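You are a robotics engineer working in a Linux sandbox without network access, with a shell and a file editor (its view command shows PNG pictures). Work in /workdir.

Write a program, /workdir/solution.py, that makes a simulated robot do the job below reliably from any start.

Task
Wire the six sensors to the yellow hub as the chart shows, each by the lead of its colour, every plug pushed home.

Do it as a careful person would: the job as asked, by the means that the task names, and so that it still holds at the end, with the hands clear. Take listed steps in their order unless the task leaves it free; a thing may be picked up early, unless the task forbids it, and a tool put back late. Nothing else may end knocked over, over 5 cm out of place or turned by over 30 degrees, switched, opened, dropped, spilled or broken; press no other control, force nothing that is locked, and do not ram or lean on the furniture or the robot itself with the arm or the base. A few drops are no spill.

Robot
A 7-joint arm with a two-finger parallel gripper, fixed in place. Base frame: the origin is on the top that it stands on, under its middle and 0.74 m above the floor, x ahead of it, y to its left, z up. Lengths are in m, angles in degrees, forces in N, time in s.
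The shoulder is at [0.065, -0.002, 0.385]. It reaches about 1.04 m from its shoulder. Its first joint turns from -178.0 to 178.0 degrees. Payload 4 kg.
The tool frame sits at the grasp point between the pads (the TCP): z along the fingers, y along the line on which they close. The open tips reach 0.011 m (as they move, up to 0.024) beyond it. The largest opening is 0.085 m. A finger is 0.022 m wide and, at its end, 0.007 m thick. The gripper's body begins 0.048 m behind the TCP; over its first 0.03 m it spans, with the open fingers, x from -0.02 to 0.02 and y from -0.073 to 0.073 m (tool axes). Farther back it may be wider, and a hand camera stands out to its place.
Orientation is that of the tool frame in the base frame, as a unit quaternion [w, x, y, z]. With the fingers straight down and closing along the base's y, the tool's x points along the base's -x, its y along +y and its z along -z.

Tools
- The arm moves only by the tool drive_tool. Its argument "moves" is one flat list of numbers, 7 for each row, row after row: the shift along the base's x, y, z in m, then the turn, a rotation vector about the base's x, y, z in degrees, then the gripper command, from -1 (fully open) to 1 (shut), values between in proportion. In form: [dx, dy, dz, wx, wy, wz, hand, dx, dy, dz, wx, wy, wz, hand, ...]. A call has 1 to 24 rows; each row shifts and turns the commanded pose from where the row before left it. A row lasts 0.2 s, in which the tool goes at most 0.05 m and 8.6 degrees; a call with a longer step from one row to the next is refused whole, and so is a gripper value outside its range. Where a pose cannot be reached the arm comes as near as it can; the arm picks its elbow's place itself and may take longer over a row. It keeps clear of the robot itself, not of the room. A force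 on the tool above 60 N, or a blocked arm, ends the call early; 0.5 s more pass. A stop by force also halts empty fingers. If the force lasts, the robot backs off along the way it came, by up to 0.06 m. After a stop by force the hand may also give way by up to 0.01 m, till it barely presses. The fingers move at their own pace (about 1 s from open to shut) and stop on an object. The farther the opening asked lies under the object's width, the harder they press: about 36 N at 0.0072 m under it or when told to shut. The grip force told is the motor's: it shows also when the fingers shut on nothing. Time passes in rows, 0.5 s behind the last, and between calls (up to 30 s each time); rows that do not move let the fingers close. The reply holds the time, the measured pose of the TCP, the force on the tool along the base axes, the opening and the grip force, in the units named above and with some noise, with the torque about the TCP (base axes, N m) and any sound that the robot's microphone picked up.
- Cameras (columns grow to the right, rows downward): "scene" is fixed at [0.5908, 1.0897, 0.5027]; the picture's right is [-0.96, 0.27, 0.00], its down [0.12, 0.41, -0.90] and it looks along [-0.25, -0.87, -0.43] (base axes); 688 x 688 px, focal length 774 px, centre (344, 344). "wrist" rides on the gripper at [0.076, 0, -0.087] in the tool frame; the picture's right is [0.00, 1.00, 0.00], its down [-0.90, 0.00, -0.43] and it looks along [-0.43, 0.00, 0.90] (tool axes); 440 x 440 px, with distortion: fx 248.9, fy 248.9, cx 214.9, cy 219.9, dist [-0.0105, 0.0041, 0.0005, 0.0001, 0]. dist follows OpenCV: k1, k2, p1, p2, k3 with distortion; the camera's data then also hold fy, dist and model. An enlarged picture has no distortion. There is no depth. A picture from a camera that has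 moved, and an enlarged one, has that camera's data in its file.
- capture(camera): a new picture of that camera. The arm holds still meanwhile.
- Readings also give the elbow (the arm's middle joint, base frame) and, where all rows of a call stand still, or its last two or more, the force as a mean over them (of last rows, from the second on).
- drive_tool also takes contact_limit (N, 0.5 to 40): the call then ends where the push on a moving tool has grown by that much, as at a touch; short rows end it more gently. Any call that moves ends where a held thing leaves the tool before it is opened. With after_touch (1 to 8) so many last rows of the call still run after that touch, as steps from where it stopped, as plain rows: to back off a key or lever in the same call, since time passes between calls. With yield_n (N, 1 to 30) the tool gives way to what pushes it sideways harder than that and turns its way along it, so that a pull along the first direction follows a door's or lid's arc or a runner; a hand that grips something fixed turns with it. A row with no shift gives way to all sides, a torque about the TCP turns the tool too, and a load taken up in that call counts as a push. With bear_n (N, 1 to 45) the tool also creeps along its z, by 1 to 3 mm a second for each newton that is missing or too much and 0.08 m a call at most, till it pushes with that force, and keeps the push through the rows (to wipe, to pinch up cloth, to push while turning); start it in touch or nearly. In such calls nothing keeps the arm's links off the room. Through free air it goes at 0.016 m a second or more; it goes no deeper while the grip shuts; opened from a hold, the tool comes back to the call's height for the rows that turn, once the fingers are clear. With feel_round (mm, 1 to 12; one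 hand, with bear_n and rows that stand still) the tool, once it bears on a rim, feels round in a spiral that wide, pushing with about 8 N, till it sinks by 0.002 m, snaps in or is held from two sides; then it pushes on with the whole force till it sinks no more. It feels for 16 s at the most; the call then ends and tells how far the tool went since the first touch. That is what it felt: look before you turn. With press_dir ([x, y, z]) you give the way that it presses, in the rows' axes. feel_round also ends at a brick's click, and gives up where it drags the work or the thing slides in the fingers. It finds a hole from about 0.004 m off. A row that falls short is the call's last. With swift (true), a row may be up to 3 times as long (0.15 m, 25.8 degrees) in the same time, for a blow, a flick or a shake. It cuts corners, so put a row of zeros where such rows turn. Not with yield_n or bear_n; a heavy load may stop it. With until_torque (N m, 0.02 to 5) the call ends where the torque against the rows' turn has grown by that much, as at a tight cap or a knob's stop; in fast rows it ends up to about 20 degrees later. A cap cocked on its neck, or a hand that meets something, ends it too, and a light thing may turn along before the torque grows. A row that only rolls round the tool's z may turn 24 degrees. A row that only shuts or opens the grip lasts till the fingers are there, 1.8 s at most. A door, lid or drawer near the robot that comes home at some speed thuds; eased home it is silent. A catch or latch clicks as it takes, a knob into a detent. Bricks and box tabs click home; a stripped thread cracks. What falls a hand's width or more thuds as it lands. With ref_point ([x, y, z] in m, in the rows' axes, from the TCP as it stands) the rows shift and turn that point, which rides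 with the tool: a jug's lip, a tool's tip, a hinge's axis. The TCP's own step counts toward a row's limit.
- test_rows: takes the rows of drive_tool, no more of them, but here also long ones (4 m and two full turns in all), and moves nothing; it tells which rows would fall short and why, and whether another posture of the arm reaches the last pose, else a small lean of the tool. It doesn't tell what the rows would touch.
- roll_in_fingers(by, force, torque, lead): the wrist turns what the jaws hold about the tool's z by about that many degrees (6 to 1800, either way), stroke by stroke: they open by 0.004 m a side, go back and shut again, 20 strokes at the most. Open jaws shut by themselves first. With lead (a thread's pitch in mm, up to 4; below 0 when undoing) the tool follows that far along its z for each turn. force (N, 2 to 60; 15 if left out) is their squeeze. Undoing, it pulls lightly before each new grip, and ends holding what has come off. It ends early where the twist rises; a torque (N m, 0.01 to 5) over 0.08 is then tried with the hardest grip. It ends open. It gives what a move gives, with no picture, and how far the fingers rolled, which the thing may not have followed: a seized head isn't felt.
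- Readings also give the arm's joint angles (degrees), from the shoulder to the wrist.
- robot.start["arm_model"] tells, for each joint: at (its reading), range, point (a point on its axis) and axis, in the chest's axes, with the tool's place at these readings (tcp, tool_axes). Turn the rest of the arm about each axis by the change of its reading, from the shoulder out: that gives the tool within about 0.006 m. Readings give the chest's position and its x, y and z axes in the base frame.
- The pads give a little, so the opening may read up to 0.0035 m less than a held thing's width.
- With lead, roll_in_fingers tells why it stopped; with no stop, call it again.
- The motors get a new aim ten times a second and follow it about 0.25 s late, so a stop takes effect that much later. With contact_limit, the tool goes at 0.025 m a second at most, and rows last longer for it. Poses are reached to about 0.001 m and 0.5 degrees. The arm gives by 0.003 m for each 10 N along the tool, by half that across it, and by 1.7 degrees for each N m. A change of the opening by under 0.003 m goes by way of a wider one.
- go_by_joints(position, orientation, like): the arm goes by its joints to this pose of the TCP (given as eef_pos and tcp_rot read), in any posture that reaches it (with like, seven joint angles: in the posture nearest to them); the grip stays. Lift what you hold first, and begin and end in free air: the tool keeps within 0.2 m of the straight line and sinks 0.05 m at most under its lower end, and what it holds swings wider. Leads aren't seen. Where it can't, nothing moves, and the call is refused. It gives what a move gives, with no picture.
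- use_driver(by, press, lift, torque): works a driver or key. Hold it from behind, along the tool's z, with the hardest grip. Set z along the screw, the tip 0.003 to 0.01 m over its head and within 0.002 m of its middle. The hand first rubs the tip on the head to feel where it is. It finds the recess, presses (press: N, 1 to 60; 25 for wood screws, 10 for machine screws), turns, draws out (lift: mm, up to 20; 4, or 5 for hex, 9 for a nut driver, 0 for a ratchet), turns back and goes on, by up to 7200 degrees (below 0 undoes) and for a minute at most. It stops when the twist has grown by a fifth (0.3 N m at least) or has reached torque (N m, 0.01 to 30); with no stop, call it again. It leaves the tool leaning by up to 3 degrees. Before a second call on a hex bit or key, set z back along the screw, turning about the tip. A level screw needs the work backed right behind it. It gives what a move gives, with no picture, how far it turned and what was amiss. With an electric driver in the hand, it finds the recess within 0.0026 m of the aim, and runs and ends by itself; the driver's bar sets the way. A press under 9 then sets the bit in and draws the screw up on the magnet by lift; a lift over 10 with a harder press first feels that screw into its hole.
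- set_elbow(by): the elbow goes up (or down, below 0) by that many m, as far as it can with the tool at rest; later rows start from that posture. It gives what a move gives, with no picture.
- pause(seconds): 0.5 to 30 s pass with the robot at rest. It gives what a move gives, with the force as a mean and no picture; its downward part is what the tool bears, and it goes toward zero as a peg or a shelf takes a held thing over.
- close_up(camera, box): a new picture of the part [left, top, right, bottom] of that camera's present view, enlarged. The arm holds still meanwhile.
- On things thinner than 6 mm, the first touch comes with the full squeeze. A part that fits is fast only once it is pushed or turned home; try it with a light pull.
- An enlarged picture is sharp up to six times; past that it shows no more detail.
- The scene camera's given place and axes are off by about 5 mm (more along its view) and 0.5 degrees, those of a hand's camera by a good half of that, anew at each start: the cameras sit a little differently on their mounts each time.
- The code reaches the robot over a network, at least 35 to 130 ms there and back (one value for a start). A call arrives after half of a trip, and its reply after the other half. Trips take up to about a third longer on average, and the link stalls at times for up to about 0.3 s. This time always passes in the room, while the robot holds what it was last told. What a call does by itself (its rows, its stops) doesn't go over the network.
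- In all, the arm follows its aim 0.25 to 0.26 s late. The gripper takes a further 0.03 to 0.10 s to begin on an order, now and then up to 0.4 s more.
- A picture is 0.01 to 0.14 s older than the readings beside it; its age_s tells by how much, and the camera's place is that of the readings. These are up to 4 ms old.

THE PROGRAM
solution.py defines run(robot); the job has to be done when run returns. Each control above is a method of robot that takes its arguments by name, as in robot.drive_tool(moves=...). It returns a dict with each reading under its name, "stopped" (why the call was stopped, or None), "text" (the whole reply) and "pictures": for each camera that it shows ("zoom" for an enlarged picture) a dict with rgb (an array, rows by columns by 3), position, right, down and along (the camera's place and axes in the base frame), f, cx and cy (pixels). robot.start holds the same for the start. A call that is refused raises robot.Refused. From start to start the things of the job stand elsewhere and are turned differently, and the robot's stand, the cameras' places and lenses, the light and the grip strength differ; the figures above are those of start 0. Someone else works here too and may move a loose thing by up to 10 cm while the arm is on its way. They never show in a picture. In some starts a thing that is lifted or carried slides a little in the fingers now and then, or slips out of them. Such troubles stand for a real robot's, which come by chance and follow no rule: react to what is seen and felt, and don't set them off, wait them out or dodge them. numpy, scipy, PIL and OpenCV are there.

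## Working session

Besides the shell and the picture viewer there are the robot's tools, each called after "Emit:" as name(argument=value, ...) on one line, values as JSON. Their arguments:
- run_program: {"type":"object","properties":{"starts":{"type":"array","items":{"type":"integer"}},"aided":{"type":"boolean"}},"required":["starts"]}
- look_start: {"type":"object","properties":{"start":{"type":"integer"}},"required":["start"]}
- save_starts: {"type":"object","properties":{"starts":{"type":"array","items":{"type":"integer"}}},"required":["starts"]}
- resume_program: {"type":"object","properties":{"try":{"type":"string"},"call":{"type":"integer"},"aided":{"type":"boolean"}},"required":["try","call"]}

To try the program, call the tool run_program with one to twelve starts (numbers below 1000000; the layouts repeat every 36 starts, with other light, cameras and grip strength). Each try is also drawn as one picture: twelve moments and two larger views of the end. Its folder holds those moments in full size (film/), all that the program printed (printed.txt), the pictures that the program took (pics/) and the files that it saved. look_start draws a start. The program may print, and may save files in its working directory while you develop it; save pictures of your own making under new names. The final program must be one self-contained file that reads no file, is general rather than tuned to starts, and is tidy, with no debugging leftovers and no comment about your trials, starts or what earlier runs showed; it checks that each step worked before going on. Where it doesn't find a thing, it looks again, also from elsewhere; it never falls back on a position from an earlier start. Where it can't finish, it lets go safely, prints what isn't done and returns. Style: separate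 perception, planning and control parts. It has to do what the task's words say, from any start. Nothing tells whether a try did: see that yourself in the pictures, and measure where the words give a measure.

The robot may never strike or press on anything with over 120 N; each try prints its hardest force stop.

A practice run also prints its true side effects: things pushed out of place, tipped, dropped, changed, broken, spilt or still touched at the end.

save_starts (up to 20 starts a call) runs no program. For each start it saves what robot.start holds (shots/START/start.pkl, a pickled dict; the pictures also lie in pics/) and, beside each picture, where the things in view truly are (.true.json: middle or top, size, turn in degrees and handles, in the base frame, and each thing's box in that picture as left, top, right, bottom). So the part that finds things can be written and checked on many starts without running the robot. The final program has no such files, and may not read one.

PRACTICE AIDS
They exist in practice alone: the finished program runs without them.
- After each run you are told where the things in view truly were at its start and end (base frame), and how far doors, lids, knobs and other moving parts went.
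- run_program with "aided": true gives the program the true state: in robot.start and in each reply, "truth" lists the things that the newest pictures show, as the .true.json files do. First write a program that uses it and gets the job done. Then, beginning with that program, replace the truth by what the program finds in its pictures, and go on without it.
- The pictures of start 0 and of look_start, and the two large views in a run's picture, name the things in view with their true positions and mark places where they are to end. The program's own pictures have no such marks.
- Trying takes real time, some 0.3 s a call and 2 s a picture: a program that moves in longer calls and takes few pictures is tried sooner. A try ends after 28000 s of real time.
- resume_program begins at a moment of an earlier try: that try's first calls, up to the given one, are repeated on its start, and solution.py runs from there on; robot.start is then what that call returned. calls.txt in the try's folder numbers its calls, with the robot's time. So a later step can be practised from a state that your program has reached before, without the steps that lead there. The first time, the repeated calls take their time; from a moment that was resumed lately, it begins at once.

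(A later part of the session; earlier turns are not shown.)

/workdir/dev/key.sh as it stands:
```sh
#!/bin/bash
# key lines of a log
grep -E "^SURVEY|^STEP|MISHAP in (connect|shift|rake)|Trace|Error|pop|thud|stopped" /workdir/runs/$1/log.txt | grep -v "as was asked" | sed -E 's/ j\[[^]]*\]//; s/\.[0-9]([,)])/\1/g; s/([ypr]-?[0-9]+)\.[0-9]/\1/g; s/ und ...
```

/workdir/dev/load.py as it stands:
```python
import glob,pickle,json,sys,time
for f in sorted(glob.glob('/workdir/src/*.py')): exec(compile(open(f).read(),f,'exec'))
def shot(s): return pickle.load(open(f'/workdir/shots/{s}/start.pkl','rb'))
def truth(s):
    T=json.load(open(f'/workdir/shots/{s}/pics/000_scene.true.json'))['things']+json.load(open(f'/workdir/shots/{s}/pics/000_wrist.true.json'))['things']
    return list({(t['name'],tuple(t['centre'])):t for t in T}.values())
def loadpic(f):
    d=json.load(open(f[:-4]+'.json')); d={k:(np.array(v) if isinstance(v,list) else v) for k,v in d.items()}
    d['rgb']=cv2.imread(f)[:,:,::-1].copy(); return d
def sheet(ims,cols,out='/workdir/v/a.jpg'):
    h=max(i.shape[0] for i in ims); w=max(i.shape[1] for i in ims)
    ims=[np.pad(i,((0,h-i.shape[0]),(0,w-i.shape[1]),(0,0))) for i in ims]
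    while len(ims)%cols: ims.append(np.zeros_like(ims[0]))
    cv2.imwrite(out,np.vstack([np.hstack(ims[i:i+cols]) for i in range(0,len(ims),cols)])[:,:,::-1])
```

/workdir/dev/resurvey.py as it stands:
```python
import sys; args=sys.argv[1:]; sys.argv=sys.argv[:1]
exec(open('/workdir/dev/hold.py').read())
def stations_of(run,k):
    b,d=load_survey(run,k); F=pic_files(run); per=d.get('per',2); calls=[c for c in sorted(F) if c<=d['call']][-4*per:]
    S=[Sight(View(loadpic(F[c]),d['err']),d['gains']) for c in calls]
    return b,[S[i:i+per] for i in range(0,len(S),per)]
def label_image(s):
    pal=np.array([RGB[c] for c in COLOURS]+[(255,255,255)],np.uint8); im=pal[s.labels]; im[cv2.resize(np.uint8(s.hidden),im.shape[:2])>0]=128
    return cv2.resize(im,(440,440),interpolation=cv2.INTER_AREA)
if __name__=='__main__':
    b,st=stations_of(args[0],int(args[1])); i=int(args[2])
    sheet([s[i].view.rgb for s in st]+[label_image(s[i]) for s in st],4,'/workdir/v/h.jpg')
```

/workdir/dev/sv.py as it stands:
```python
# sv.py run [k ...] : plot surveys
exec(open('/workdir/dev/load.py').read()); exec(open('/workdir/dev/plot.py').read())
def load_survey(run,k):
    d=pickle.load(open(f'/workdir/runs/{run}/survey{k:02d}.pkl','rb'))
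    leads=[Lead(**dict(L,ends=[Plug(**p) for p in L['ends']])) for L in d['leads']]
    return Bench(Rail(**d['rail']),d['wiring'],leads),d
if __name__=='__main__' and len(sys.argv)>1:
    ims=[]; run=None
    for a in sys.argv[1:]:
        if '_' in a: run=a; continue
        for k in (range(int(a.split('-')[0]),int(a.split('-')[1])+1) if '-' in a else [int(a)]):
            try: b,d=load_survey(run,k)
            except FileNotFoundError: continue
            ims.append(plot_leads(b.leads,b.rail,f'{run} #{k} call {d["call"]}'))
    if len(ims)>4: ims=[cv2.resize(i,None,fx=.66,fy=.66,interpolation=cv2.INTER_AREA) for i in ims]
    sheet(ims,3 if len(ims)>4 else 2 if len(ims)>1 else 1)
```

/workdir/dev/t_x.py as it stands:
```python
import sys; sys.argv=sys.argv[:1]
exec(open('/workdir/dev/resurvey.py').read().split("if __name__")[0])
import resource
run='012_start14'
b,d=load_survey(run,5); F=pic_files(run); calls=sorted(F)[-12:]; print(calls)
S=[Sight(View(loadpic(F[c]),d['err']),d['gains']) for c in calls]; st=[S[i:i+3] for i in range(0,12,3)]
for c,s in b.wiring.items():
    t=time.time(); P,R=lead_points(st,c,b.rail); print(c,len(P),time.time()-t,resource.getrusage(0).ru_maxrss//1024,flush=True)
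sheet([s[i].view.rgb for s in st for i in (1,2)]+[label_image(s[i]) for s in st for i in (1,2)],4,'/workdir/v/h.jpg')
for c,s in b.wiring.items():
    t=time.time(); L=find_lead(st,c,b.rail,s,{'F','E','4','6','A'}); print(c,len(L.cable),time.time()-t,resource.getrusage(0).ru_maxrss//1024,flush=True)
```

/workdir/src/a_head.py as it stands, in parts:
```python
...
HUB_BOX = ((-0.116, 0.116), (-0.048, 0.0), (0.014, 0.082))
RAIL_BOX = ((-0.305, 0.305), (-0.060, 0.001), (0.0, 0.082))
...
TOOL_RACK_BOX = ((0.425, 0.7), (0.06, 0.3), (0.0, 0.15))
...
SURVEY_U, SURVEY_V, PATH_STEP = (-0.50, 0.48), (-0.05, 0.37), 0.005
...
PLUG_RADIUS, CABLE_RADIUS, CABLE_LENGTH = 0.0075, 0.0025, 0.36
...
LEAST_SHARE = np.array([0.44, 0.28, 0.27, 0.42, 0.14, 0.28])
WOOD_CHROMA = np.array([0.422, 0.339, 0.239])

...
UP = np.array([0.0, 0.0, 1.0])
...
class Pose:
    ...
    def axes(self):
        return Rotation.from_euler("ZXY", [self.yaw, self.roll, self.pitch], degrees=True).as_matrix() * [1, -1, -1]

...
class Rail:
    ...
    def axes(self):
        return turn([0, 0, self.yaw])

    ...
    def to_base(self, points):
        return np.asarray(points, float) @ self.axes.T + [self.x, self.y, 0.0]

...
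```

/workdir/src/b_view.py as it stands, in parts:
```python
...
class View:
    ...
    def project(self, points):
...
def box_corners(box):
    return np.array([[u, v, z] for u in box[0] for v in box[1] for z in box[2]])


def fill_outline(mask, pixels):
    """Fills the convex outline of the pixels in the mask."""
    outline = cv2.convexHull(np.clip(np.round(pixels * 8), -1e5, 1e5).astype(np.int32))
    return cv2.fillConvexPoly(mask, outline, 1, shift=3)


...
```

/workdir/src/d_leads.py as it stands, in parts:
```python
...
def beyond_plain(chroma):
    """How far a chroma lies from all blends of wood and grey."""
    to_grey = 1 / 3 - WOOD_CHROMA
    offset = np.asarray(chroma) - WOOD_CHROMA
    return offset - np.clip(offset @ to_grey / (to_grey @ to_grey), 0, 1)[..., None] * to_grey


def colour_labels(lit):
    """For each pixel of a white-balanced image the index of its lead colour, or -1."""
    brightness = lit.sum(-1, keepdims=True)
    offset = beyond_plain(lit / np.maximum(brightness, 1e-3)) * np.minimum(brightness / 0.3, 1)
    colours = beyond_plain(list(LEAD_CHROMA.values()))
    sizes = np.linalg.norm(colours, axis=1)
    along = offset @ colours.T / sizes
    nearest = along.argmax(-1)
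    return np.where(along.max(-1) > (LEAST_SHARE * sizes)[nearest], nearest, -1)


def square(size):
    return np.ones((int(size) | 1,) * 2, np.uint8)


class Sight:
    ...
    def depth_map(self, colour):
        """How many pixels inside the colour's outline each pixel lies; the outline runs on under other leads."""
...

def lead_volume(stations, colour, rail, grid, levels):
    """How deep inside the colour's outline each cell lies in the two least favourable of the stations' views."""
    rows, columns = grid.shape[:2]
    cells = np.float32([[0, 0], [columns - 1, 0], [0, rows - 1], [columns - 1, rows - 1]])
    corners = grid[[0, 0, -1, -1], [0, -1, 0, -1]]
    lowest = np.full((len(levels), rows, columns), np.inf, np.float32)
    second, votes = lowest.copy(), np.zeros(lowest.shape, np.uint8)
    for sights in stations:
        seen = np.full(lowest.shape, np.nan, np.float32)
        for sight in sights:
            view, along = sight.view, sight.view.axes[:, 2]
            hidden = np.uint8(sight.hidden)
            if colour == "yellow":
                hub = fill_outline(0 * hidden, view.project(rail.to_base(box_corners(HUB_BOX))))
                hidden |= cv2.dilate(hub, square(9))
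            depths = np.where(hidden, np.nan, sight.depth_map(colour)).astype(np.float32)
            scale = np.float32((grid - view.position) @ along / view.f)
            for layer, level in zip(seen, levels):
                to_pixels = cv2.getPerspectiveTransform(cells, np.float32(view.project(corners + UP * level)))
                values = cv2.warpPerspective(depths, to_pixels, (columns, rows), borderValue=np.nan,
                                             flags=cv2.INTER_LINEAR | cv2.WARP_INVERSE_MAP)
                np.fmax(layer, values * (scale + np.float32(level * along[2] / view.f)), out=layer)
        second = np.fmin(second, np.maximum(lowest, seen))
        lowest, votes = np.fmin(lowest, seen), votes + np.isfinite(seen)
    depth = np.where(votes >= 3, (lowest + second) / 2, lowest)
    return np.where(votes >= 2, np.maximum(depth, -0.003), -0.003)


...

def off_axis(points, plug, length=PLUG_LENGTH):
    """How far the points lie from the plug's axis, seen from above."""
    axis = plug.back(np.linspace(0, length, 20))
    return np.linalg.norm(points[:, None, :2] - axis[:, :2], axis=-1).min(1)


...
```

```bash
cd /workdir
python3 - <<'EOF'
import re
p='/workdir/src/d_leads.py'; s=open(p).read()
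s=s.replace('''    to_grey = 1 / 3 - WOOD_CHROMA
    offset = np.asarray(chroma) - WOOD_CHROMA
''','''    to_grey = 1 / 3 - WOOD_CHROMA
    offset = np.float32(chroma) - WOOD_CHROMA
''')
s=s.replace('''    return np.where(along.max(-1) > (LEAST_SHARE * sizes)[nearest], nearest, -1)''','''    return np.int8(np.where(along.max(-1) > (LEAST_SHARE * sizes)[nearest], nearest, -1))''')
a=s.index('def lead_volume'); b=s.index('def off_axis')
s=s[:a]+'''def depth_layers(sight, colour, rail, grid, levels):
    """For each level above the grid, how deep inside the colour's outline its cells appear (NaN if not shown)."""
    view, along, (rows, columns, _) = sight.view, sight.view.axes[:, 2], grid.shape
    hidden = np.uint8(sight.hidden)
    if colour == "yellow":
        hub = fill_outline(0 * hidden, view.project(rail.to_base(box_corners(HUB_BOX))))
        hidden |= cv2.dilate(hub, square(9))
    depths = np.where(hidden, np.nan, sight.depth_map(colour)).astype(np.float32)
    scale = np.float32((grid - view.position) @ along / view.f)
    cells = np.float32([[0, 0], [columns - 1, 0], [0, rows - 1], [columns - 1, rows - 1]])
    for level in levels:
        corners = view.project(grid[[0, 0, -1, -1], [0, -1, 0, -1]] + UP * level)
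        values = cv2.warpPerspective(depths, cv2.getPerspectiveTransform(cells, np.float32(corners)), (columns, rows),
                                     borderValue=np.nan, flags=cv2.INTER_LINEAR | cv2.WARP_INVERSE_MAP)
        yield values * (scale + np.float32(level * along[2] / view.f))


def lead_volume(stations, colour, rail, grid, levels):
    """How deep inside the colour's outline each cell lies in the two least favourable of the stations' views."""
    volume = np.empty((len(levels), *grid.shape[:2]), np.float32)
    sources = [[depth_layers(sight, colour, rail, grid, levels) for sight in sights] for sights in stations]
    for layer in volume:
        lowest = second = np.full_like(layer, np.inf)
        votes = np.zeros(layer.shape, np.uint8)
        for station in sources:
            seen = np.fmax.reduce([next(layers) for layers in station])
            lowest, second = np.fmin(lowest, seen), np.fmin(second, np.maximum(lowest, seen))
            votes += np.isfinite(seen)
        depth = np.where(votes >= 3, (lowest + second) / 2, lowest)
        layer[:] = np.where(votes >= 2, np.maximum(depth, -0.003), -0.003)
    return volume


def lead_points(stations, colour, rail):
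    """Points along the middle of a lead, with its radius at each, carved from several views."""
    u, v = np.meshgrid(np.arange(*SURVEY_U, 0.0015), np.arange(*SURVEY_V, 0.0015))
    grid = rail.to_base(np.stack([u, v, 0 * u], -1))
    levels = np.arange(0.0, 0.1, 0.0025)
    volume = lead_volume(stations, colour, rail, grid, levels)
    volume[:, (np.abs(u) < RAIL_BOX[0][1]) & (v < 0.003)] = -0.003
    volume[np.multiply.outer(levels > 0.018, u > TOOL_RACK_BOX[0][0] - 0.035)] = -0.003
    radius = volume.max(0)
    volume -= np.where(radius > 0, radius - 0.001, np.inf)
    weights = np.maximum(volume, 0, out=volume)
    moment, mass = (cv2.GaussianBlur(layer, (0, 0), 1.5) for layer in (np.tensordot(np.float32(levels), weights, 1), weights.sum(0)))
    ridge = (radius > 0.0005) & (radius > cv2.dilate(radius, square(3)) - 0.0008)
    pieces, count = ndimage.label(cv2.dilate(np.uint8(ridge), square(3)))
    ridge &= np.bincount(pieces[ridge], minlength=count + 1)[pieces] >= 8
    return grid[ridge] + np.outer(np.maximum(moment[ridge] / mass[ridge], CABLE_RADIUS), UP), radius[ridge]


'''+s[b:]
open(p,'w').write(s)
p='/workdir/src/a_head.py'; s=open(p).read()
s=s.replace('WOOD_CHROMA = np.array([0.422, 0.339, 0.239])','WOOD_CHROMA = np.float32([0.422, 0.339, 0.239])')
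open(p,'w').write(s)
EOF
python3 /tmp/m.py; sed -i 's/^sheet.*//' dev/t_x.py; python3 dev/t_x.py
cat > /tmp/c.py <<'EOF'
import sys; sys.argv=sys.argv[:1]
exec(open('/workdir/dev/resurvey.py').read().split("if __name__")[0])
ims=[]
for run,k in (('012_start13',17),('012_start16',15)):
    b,st=stations_of(run,k)
    ims+= [cv2.resize(st[i][j].view.rgb,None,fx=1.45,fy=1.45,interpolation=cv2.INTER_CUBIC) for i,j in ((0,1),(3,1),(2,1))]
sheet(ims,3)
EOF
python3 /tmp/c.py
```

```text
start 10 10
imports 93 93
(440, 440, 3)
sights 199 155
yellow 225 201
green 238 238
purple 247 247
orange 257 257
blue 277 277
red 280 280
plan 280 280
[216, 217, 218, 220, 221, 222, 224, 225, 226, 228, 229, 230]
yellow 543 0.7890305519104004 226
green 455 0.725675106048584 233
purple 327 0.7706809043884277 244
orange 404 0.7582008838653564 253
blue 423 0.7339861392974854 263
red 530 0.7114677429199219 273
yellow 387 0.7716653347015381 277
green 403 0.9355852603912354 277
purple 260 0.8812596797943115 277
orange 352 0.7684555053710938 277
blue 360 0.5365402698516846 277
red 390 0.6180408000946045 277
```

View /workdir/v/a.jpg

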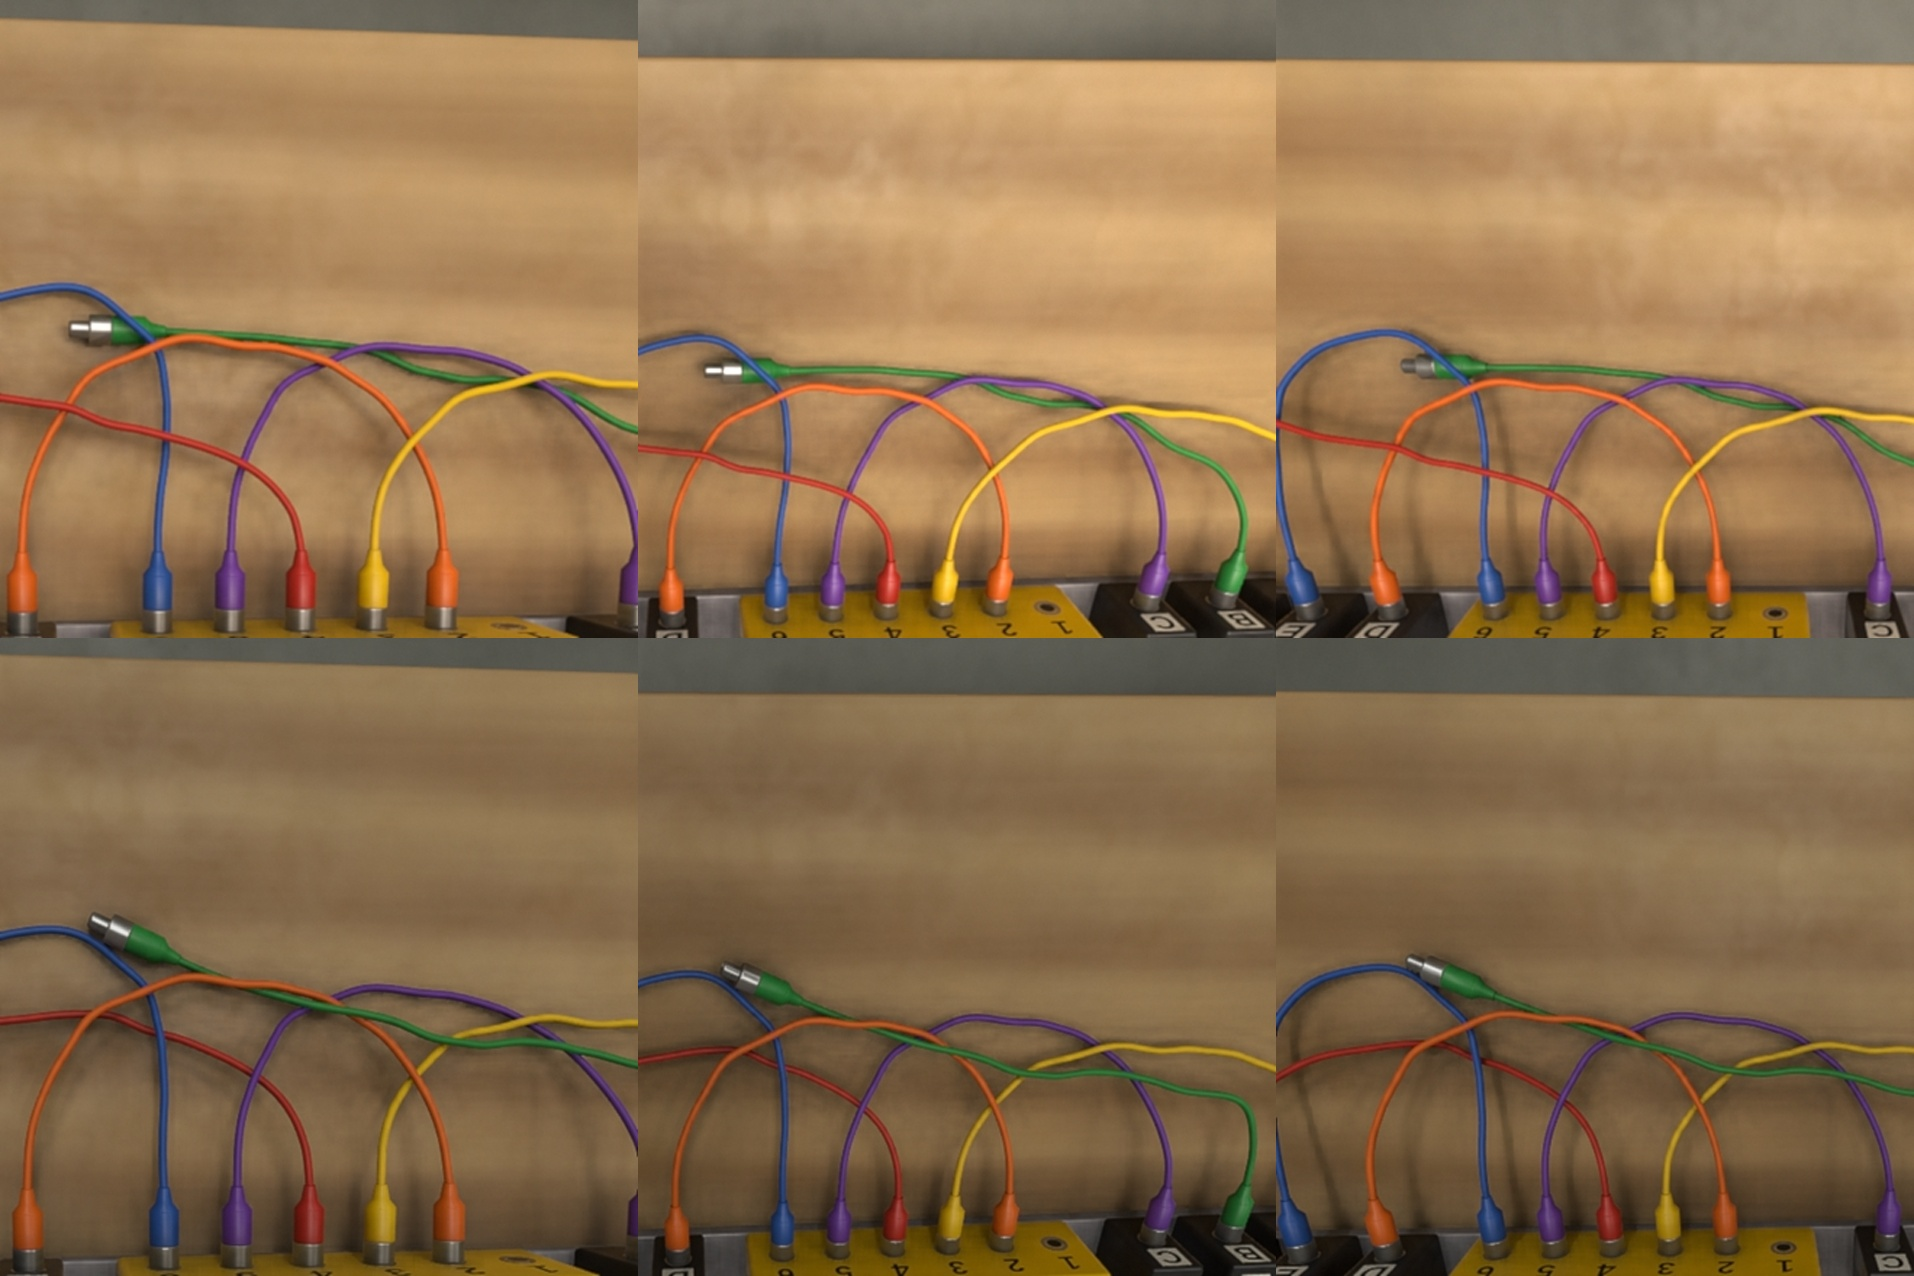

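```bash
cd /workdir; dev/key.sh 012_start13; echo; dev/key.sh 012_start16; echo; grep -h "^STEP rake" runs/01[012]*/log.txt | wc -l; python3 dev/sv.py 012_start13 5-10 012_start16 7-12
```

```text
S1 c38 u12 connect blue plug(-222,32,7) grip (-222,39,27) y0 p0 r-18 rad7.5 o22 -> E (-220,24,66) y90 p0 r0 cost 6.0
S2 c77 u11 connect blue plug(89,60,7) grip (88,61,25) y159 p8 r0 rad7.5 o22 -> 6 (-95,25,63) y90 p8 r0 cost -2.5
S3 c111 u10 connect purple plug(-6,111,7) grip (-7,106,27) y-14 p0 r13 rad7.5 o27 -> 5 (-57,24,65) y90 p-0 r0 cost 7.4
S4 c145 u9 connect purple plug(249,69,7) grip (248,70,26) y154 p15 r0 rad7.5 o27 -> C (165,26,64) y90 p15 r0 cost -1.9
S5 c182 u8 connect orange plug(95,209,7) grip (95,209,24) y-177 p0 r0 rad7.5 o27 -> 2 (57,24,62) y90 p0 r0 cost 8.1
S6 c221 u7 connect orange plug(-238,190,7) grip (-238,190,24) y4 p0 r0 rad7.5 o27 -> D (-165,24,62) y90 p0 r0 cost -3.0
S7 c261 u6 shift red plug(-253,139,7) grip (-253,139,24) y-0 p0 r0 rad7.5 o27 ->  (-235,238,26) y-0 p0 r0 cost 8.5
S8 c293 u6 connect red plug(-241,236,7) grip (-241,236,24) y-18 p0 r0 rad7.5 o27 -> F (-275,24,62) y90 p0 r0 cost 9.0
S9 c331 u5 shift red plug(38,148,7) grip (-155,148,40) y-162 p0 r0 rad2.5 o12 ->  (-192,134,29) y-162 p0 r0 cost 4.6
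S10 c363 u5 shift red plug(0,144,8) grip (-241,152,42) y-139 p0 r0 rad2.5 o17 ->  (-335,118,29) y-139 p0 r0 cost 6.0
S11 c398 u5 connect red plug(-115,191,7) grip (-115,195,27) y172 p0 r13 rad7.5 o22 -> 4 (-19,24,65) y90 p-0 r0 cost -1.6
S12 c439 u4 connect green plug(225,151,7) grip (223,152,26) y167 p15 r0 rad7.5 o22 -> B (217,26,63) y90 p15 r-8 cost 7.2
S13 c480 u3 shift yellow plug(-19,148,8) grip (52,170,24) y12 p0 r0 rad2.5 o12 ->  (45,209,26) y-17 p0 r0 cost 9.0
S14 c514 u3 connect yellow plug(-27,232,7) grip (-27,232,24) y-19 p0 r0 rad7.5 o27 -> 3 (19,24,62) y90 p0 r0 cost 6.3
S15 c552 u2 shift yellow plug(322,172,7) grip (148,161,24) y17 p0 r0 rad2.5 o17 ->  (26,205,24) y17 p0 r0 cost 1.4
S16 c583 u2 connect yellow plug(203,214,7) grip (200,215,26) y160 p21 r0 rad7.5 o27 -> A (267,27,62) y90 p21 r-24 cost -0.7
S17 c620 u1 S18 c637 u1 S19 c653 u1 S20 c670 u1 

S1 c37 u12 connect blue plug(-163,71,7) grip (-163,71,24) y-7 p0 r0 rad7.5 o27 -> E (-220,24,62) y90 p0 r0 cost 10.2
S2 c79 u11 shift blue plug(90,71,8) grip (11,96,27) y157 p16 r-6 rad2.5 o17 ->  (18,135,27) y157 p16 r-6 cost 2.1
S3 c112 u11 connect blue plug(90,95,7) grip (87,91,27) y149 p0 r-13 rad7.5 o27 -> 6 (-95,24,65) y90 p-0 r0 cost -1.8
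S4 c150 u10 connect red plug(33,54,7) grip (34,56,26) y168 p0 r7 rad7.5 o27 -> 4 (-19,24,63) y90 p-0 r0 cost 8.2
S5 c186 u9 connect red plug(-322,141,7) grip (-322,141,24) y6 p0 r0 rad7.5 o27 -> F (-275,24,62) y90 p0 r0 cost -1.0
S6 c229 u8 shift purple plug(-60,142,8) grip (-60,142,24) y-4 p0 r0 rad7.5 o27 ->  (-20,142,26) y-4 p0 r0 cost 6.2
S7 c259 u8 connect purple plug(-20,142,7) grip (-20,142,24) y-4 p0 r0 rad7.5 o27 -> 5 (-57,24,62) y90 p0 r0 cost 3.6
S8 c292 u7 connect purple plug(247,75,7) grip (245,74,27) y157 p8 r-7 rad7.5 o27 -> C (165,25,65) y90 p8 r0 cost -1.7
S9 c330 u6 connect yellow plug(207,160,7) grip (205,160,26) y178 p15 r0 rad7.5 o27 -> A (267,26,62) y90 p15 r-24 cost 6.9
S10 c367 u5 connect yellow plug(-27,164,7) grip (-27,164,24) y5 p0 r0 rad7.5 o27 -> 3 (19,24,62) y90 p0 r0 cost -3.0
S11 c409 u4 connect orange plug(95,213,7) grip (95,208,27) y173 p0 r-13 rad7.5 o27 -> 2 (57,24,65) y90 p-0 r0 cost 8.9
S12 c451 u3 connect orange plug(-231,243,7) grip (-231,243,24) y-16 p0 r0 rad7.5 o27 -> D (-165,24,62) y90 p0 r0 cost -2.0
S13 c486 u2 connect green plug(181,224,7) grip (180,223,26) y22 p-15 r0 rad7.5 o27 -> B (216,26,63) y-90 p-15 r12 cost 7.4
S14 c528 u1 shift green plug(-108,174,7) grip (117,120,47) y-13 p8 r0 rad2.5 o17 ->  (124,80,28) y-13 p8 r0 cost 4.6
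S15 c561 u1 S16 c578 u1 S17 c594 u1 S18 c612 u1 

17
```

View /workdir/v/a.jpg

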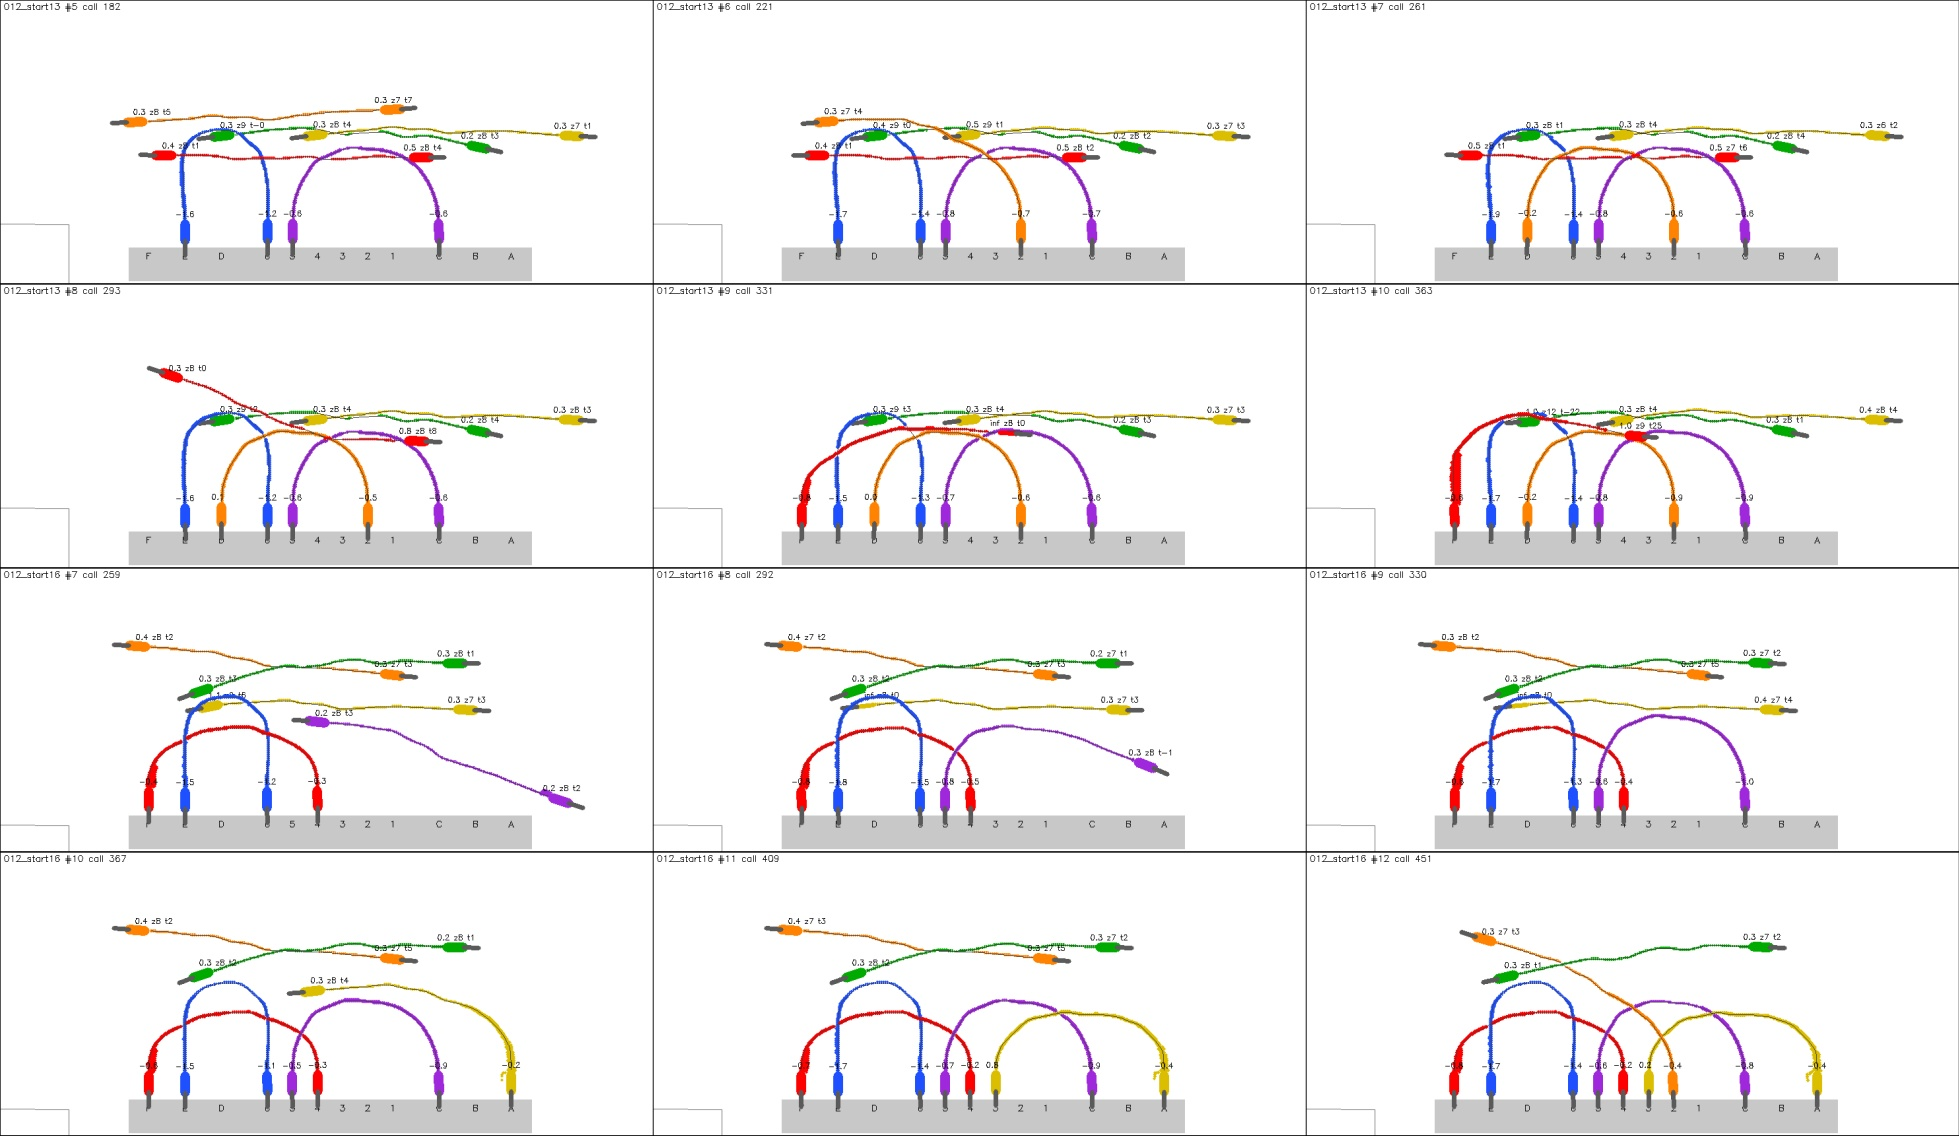

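```bash
cd /workdir; grep -c bear_n runs/01[012]*/log.txt | grep -v ":0"; for f in runs/01[12]*/log.txt; do awk -v f=$f '/^SURVEY/{k=$2} /^STEP rake/{print f, k, $0}' $f; done | sed -E 's/runs\///; s/\/log.txt//; s/\.[0-9]([,)])/\1/g' | cut -c1-170; echo; grep -h bear_n runs/01[012]*/log.txt | cut -c1-150 | head; echo; for f in runs/012*/log.txt; do awk -v f=$f '/^SURVEY/{k=$2} /MISHAP in (connect|shift|rake)|SHAKE|AGAIN|unsure|pop|thud/{print f, k, $0}' $f; done | sed -E 's/runs\///; s/\/log.txt//' | cut -c1-150
```

```text
runs/010_start0/log.txt:3
runs/010_start29/log.txt:1
runs/010_start34/log.txt:2
runs/011_start0/log.txt:1
runs/011_start18/log.txt:1
runs/011_start34/log.txt:2
runs/012_start10/log.txt:1
runs/012_start11/log.txt:1
runs/012_start15/log.txt:1
runs/012_start8/log.txt:1
runs/012_start9/log.txt:1
011_start0 1 STEP rake blue plug(97,26,8) grip (60,23,31) y90.0 p0.0 r0.0 rad2.5 o0 ->  (60,100,31) y90.0 p0.0 r0.0 cost 10.2
011_start18 3 STEP rake blue plug(-356,10,8) grip (-313,23,29) y90.0 p0.0 r0.0 rad2.5 o0 ->  (-313,113,29) y90.0 p0.0 r0.0 cost 1.1
011_start18 7 STEP rake purple plug(251,34,8) grip (213,33,33) y90.0 p0.0 r0.0 rad2.5 o0 ->  (213,103,33) y90.0 p0.0 r0.0 cost 2.3
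011_start34 3 STEP rake blue plug(-290,24,8) grip (-247,23,28) y90.0 p0.0 r10.0 rad2.5 o0 ->  (-247,120,28) y90.0 p0.0 r10.0 cost 4.8
011_start34 9 STEP rake blue plug(33,19,7) grip (0,24,32) y90.0 p0.0 r0.0 rad2.5 o0 ->  (0,88,32) y90.0 p0.0 r0.0 cost 1.2
012_start10 3 STEP rake purple plug(-45,27,7) grip (-3,23,29) y90.0 p0.0 r0.0 rad2.5 o0 ->  (-3,100,29) y90.0 p0.0 r0.0 cost 7.6
012_start11 2 STEP rake blue plug(96,67,8) grip (96,45,39) y90.0 p0.0 r0.0 rad7.5 o0 ->  (96,85,39) y90.0 p0.0 r0.0 cost 1.7
012_start15 1 STEP rake blue plug(93,22,8) grip (57,23,29) y90.0 p0.0 r0.0 rad2.5 o0 ->  (57,110,29) y90.0 p0.0 r0.0 cost 7.1
012_start8 1 STEP rake blue plug(202,31,8) grip (164,23,33) y90.0 p0.0 r0.0 rad2.5 o0 ->  (164,97,33) y90.0 p0.0 r0.0 cost 7.6
012_start9 4 STEP rake yellow plug(-30,26,7) grip (7,23,29) y90.0 p0.0 r0.0 rad2.5 o0 ->  (7,83,29) y90.0 p0.0 r0.0 cost 8.8

  #45 t58 drive n11 {'bear_n': 6} (61.2,83.3,27.9) y89.9 p0.3 r-0.1 F[-0.3 -3.4  6.5] w0.3 j[43, 54, 14, 106, -30, 22, 128]  
  #736 t934 drive n5 {'bear_n': 6} (-221.7,56.3,23.9) y89.7 p0.3 r20.1 F[-0.1 -3.5  6.4] w0.0 j[28, 55, 8, 136, 8, 6, 104]  
  #847 t1078 drive n6 {'bear_n': 6} (-202.7,56.7,23.8) y89.7 p0.4 r20.2 F[ 0.6 -3.3  6.2] w0.0 j[31, 55, 10, 133, -7, 11, 118]  
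  #133 t175 drive n13 {'bear_n': 6} (38.0,98.7,27.6) y89.8 p0.3 r0.0 F[ 0.7 -4.4  7.8] w0.0 j[34, 62, 7, 77, -9, 40, 66]  
  #38 t51 drive n15 {'bear_n': 6} (63.4,105.3,27.8) y90.2 p0.5 r-0.2 F[ 0.2 -3.1  5.4] w0.1 j[23, 61, 5, 81, -6, 37, 74]  
  #375 t460 drive n10 {'bear_n': 6} (-180.2,76.9,27.7) y90.2 p0.1 r-0.2 F[ 0.2 -3.1  6.6] w0.0 j[31, 50, 0, 129, 11, 0, 47]  
  #47 t60 drive n13 {'bear_n': 6} (61.2,100.4,27.9) y89.9 p0.2 r-0.2 F[ 0.5 -3.3  5.1] w0.0 j[43, 53, 10, 107, -24, 20, 120]  
  #110 t165 drive n15 {'bear_n': 6} (-313.9,112.1,27.8) y89.7 p0.2 r0.1 F[ 0.6 -2.8  6.8] w0.0 j[76, 51, 2, 121, -12, 7, 27]  
  #123 t174 drive n17 {'bear_n': 6} (-246.4,118.4,27.6) y90.2 p0.5 r10.1 F[ 0.1 -4.   5.8] w0.2 j[34, 51, -4, 126, -11, 10, 63]  
  #347 t521 drive n11 {'bear_n': 6} (1.6,86.3,26.8) y90.4 p-0.2 r-0.3 F[ 0.8 -2.9  6.1] w0.3 j[22, 56, 2, 96, -4, 26, 72]  

012_start11 4   MISHAP in connect there is no room to grip the plug
012_start11 17   AGAIN 5
012_start13 10   SHAKE
012_start15 13   MISHAP in connect the fingers do not hold what they should
012_start3 6   MISHAP in shift something is under the fingers
012_start3 12   MISHAP in connect the lead is caught
012_start3 21   AGAIN A
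012_start3 22   AGAIN 3
012_start3 23   AGAIN 3
012_start3 24   AGAIN 3
012_start3 25   AGAIN 3
012_start5 20   AGAIN 4
012_start6 8   SHAKE
012_start8 4   SHAKE
012_start8 8   MISHAP in connect there is no room to grip the plug
012_start8 23   AGAIN E
```

```bash
cd /workdir; for f in runs/012*/log.txt; do echo $(basename $(dirname $f)) $(grep -m1 -A1 ^RAIL $f | tr '\n' ' ' | sed -E 's/Rail\([^[]*//; s/#.*//') "| holdY" $(grep HOLD $f | sed -E 's/.*found mid\[[^]]*\] tip\[ *[-0-9.]+ +([-0-9.]+) .*/\1/' | tr '\n' ' '); done | cut -c1-220; for f in runs/012*/log.txt; do echo $(basename $(dirname $f)) $(grep INSPECT $f | awk '{printf "%s%s ",$2,$3}'); done | cut -c1-330
```

```text
012_start10 RAIL [ 3.55472490e-05 -1.88441577e-03 -5.65107526e-03 -7.04305398e-02 1.04202120e-01 3.41143944e-01] | holdY 0.2 0.9 0.5 0.4 0.3 0.4 0.7 0.4 0.5 0.1 1.1 0.5 0.2
012_start11 RAIL [ 0.00466387 -0.00507656 -0.00445885 -0.1094223 0.13082976 0.0139989 ] | holdY 0.1 0.6 0.5 0.2 -0.3 0.2 0.9 -0.3 0.9 -0.2 -0.1 0.9
012_start13 RAIL [ 0.00253934 0.00278887 0.00021547 0.14537475 0.14068287 -0.14972318] | holdY 0.4 0.3 -0.1 1.1 0.3 0.5 -0. 0.6 0.7 0.1 0.6
012_start14 RAIL [ 0.00095796 0.00184713 0.00302392 -0.28684913 -0.11423406 -0.04875748] | holdY 0.8 0.7 0.9 0.9 1.
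012_start15 RAIL [ 0.00190198 0.00056644 -0.00132103 0.03016492 -0.19685808 -0.10119775] | holdY -0.9 0.2 -0.3 -0.2 -0.1 0.4 0.1 -0.1 -0.3 0. 0.6 -0.3
012_start16 RAIL [ 0.00255275 -0.00185435 0.00093934 -0.10035583 0.10821782 0.1915186 ] | holdY 0.3 0.9 0.4 0.2 0.4 0.2 0.5 0. 0.5 0. 0.1
012_start2 RAIL [-0.0010425 -0.0006519 -0.00644844 -0.24325453 0.02285812 -0.03891449] | holdY 1.1 0.4 0.5 0.6 0.4 0.8 0.8 0.4 0.2 0.7 0.3 0.4
012_start3 RAIL [ 1.82812677e-03 1.92220083e-04 -9.82603675e-04 -6.95447070e-02 -2.12939720e-01 -2.24023969e-02] | holdY 1.4 -0. 0.1 0.8 0.3 0.1 -0. 0.2 0.5 0.4 0.5 0.4
012_start5 RAIL [ 0.00273016 -0.00299102 -0.00257813 -0.20842468 -0.18186136 0.22078787] | holdY -0.6 -0.2 -0.3 0.1 -0.1 -0.1 -0.1 0.1 -0.6 -0.4 0.2 -0.2
012_start6 RAIL [ 0.00140438 -0.00059217 -0.00349935 -0.26203485 0.45156066 0.06421084] | holdY -1.1 -0.7 -1.1 -0.2 -0.6 -1. -0.8 -0.2 -0.8 -0.4 -0.9 -0.6
012_start8 RAIL [-0.00298988 0.00135158 -0.00047502 -0.43958117 0.09048961 0.294811 ] | holdY 0.2 -0.2 -0. 0.4 0.2 0.8 0.2 0.3 0.4 0.4 0.3 1.2
012_start9 RAIL [-0.00088531 -0.00223587 -0.00578642 -0.48878159 -0.04889787 -0.29231592] | holdY 0.3 0.9 0.3 0. 0.9 0.7 1. 0.4 0.7 0.7 1.1 0.7 1. 2. 0.5
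012_start10 D-1.2 E-1.3 F-0.9 D-1.1 E-1.2 F-0.8 4-1.3 5-1.5 6-1.5 4-1.3 5-1.3 6-1.3 1-1.4 2-1.5 3-1.2 1-1.2 2-1.4 3-0.9 A-1.6 B-1.5 C-1.6 A-1.4 B-1.2 C-1.4
012_start11 D-1.5 E-1.3 F-1.4 D-1.2 E-1.1 F-1.3 4-1.2 5-0.4 6-1.2 4-1.1 50.2 6-1.2 1-1.2 2-1.3 3-1.3 1-1.2 2-1.3 3-1.1 A-1.4 B-1.2 C-1.2 A-1.1 B-1.3 C-1.2 D-1.4 E-1.2 F-1.5 D-1.3 E-1.4 F-1.4 4-1.3 5-0.9 6-1.2 4-1.6 5-1.0 6-1.4 1-1.4 2-1.3 3-1.1 1-1.4 2-1.3 3-1.3 A-1.1 B-1.2 C-0.9 A-1.3 B-1.4 C-1.4
012_start13
012_start14
012_start15 D-1.3 E-1.1 F-1.3 D-1.4 E-1.4 F-1.4 4-1.2 5-1.3 6-1.4 4-1.0 5-1.2 6-1.2 1-1.2 2-1.2 3-1.2 1-1.3 2-1.1 3-1.1 A-0.9 B-1.0 C-0.9 A-0.8 B-0.9 C-0.9
012_start16
012_start2 D-1.3 E-1.3 F-1.2 D-1.6 E-1.7 F-1.8 4-1.5 5-1.4 6-1.4 4-1.6 5-1.4 6-1.5 1-1.2 2-1.3 3-1.4 1-1.5 2-1.5 3-1.6 A-1.3 B-1.3 C-1.4 A-0.7 B-1.3 C-1.4
012_start3 D-1.5 E-1.5 F-1.0 D-1.5 E-1.4 F-1.0 4-0.8 5-1.1 6-1.1 4-1.0 5-1.4 6-1.5 1-1.1 2-1.2 30.1 1-1.1 2-1.1 30.2 A-0.2 B-0.7 C-0.9 A0.6 B-0.6 C-0.9 D-2.0 E-1.4 F-1.2 D-1.4 E-1.2 F-0.8 4-1.0 5-1.3 6-1.3 4-1.1 5-1.1 6-1.5 1-1.1 2-1.0 3-0.6 1-0.9 2-0.8 3-0.4 A-0.5 B-0.6 C-0.8 A0.5 B-0.7 C-0.8
012_start5 D-1.3 E-1.2 F-1.2 D-1.6 E-1.3 F-1.6 4-0.5 5-1.2 6-1.3 40.0 5-1.3 6-1.4 1-1.4 2-1.3 3-1.2 1-1.2 2-1.1 3-1.2 A-1.6 B-1.3 C-1.4 A-1.4 B-1.2 C-1.4 D-1.2 E-1.2 F-1.2 D-1.5 E-1.4 F-1.5 4-1.0 5-1.3 6-1.3 4-0.8 5-1.0 6-1.2 1-1.4 2-1.6 3-1.5 1-1.5 2-1.4 3-1.5 A-1.6 B-1.5 C-1.4 A-1.2 B-1.2 C-1.2
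012_start6 D-0.7 E-0.5 F-0.5 D-0.7 E-0.6 F-0.5 4-0.6 5-0.7 6-0.8 4-0.6 5-0.5 6-0.9 1-1.1 2-1.3 3-1.3 1-0.8 2-1.6 3-1.4 A-1.8 B-1.8 C-0.5 A-2.1 B-2.1 C-0.4
012_start8 D-1.3 E0.4 F-1.1 D-1.4 E0.5 F-1.2 4-1.1 5-0.8 6-0.9 4-1.5 5-1.1 6-1.2 1-1.3 2-0.7 3-1.3 1-1.1 2-1.0 3-1.1 A-0.7 B-0.8 C-0.8 A-0.7 B-1.1 C-0.7 D-1.1 E-1.1 F-1.0 D-1.5 E-1.3 F-1.4 4-0.9 5-0.7 6-0.8 4-1.4 5-1.2 6-1.2 1-1.1 2-1.1 3-1.1 1-0.7 2-0.7 3-0.6 A-0.9 B-1.1 C-0.8 A-0.8 B-0.8 C-0.8
012_start9 D-0.9 E-0.7 F-0.9 D-0.9 E-0.7 F-1.0 4-1.2 5-1.1 6-0.8 4-1.3 5-1.2 6-1.2 1-1.2 2-1.3 3-1.2 1-1.2 2-1.5 3-1.3 A-1.3 B-1.6 C-1.7 A-1.3 B-1.6 C-1.6
```

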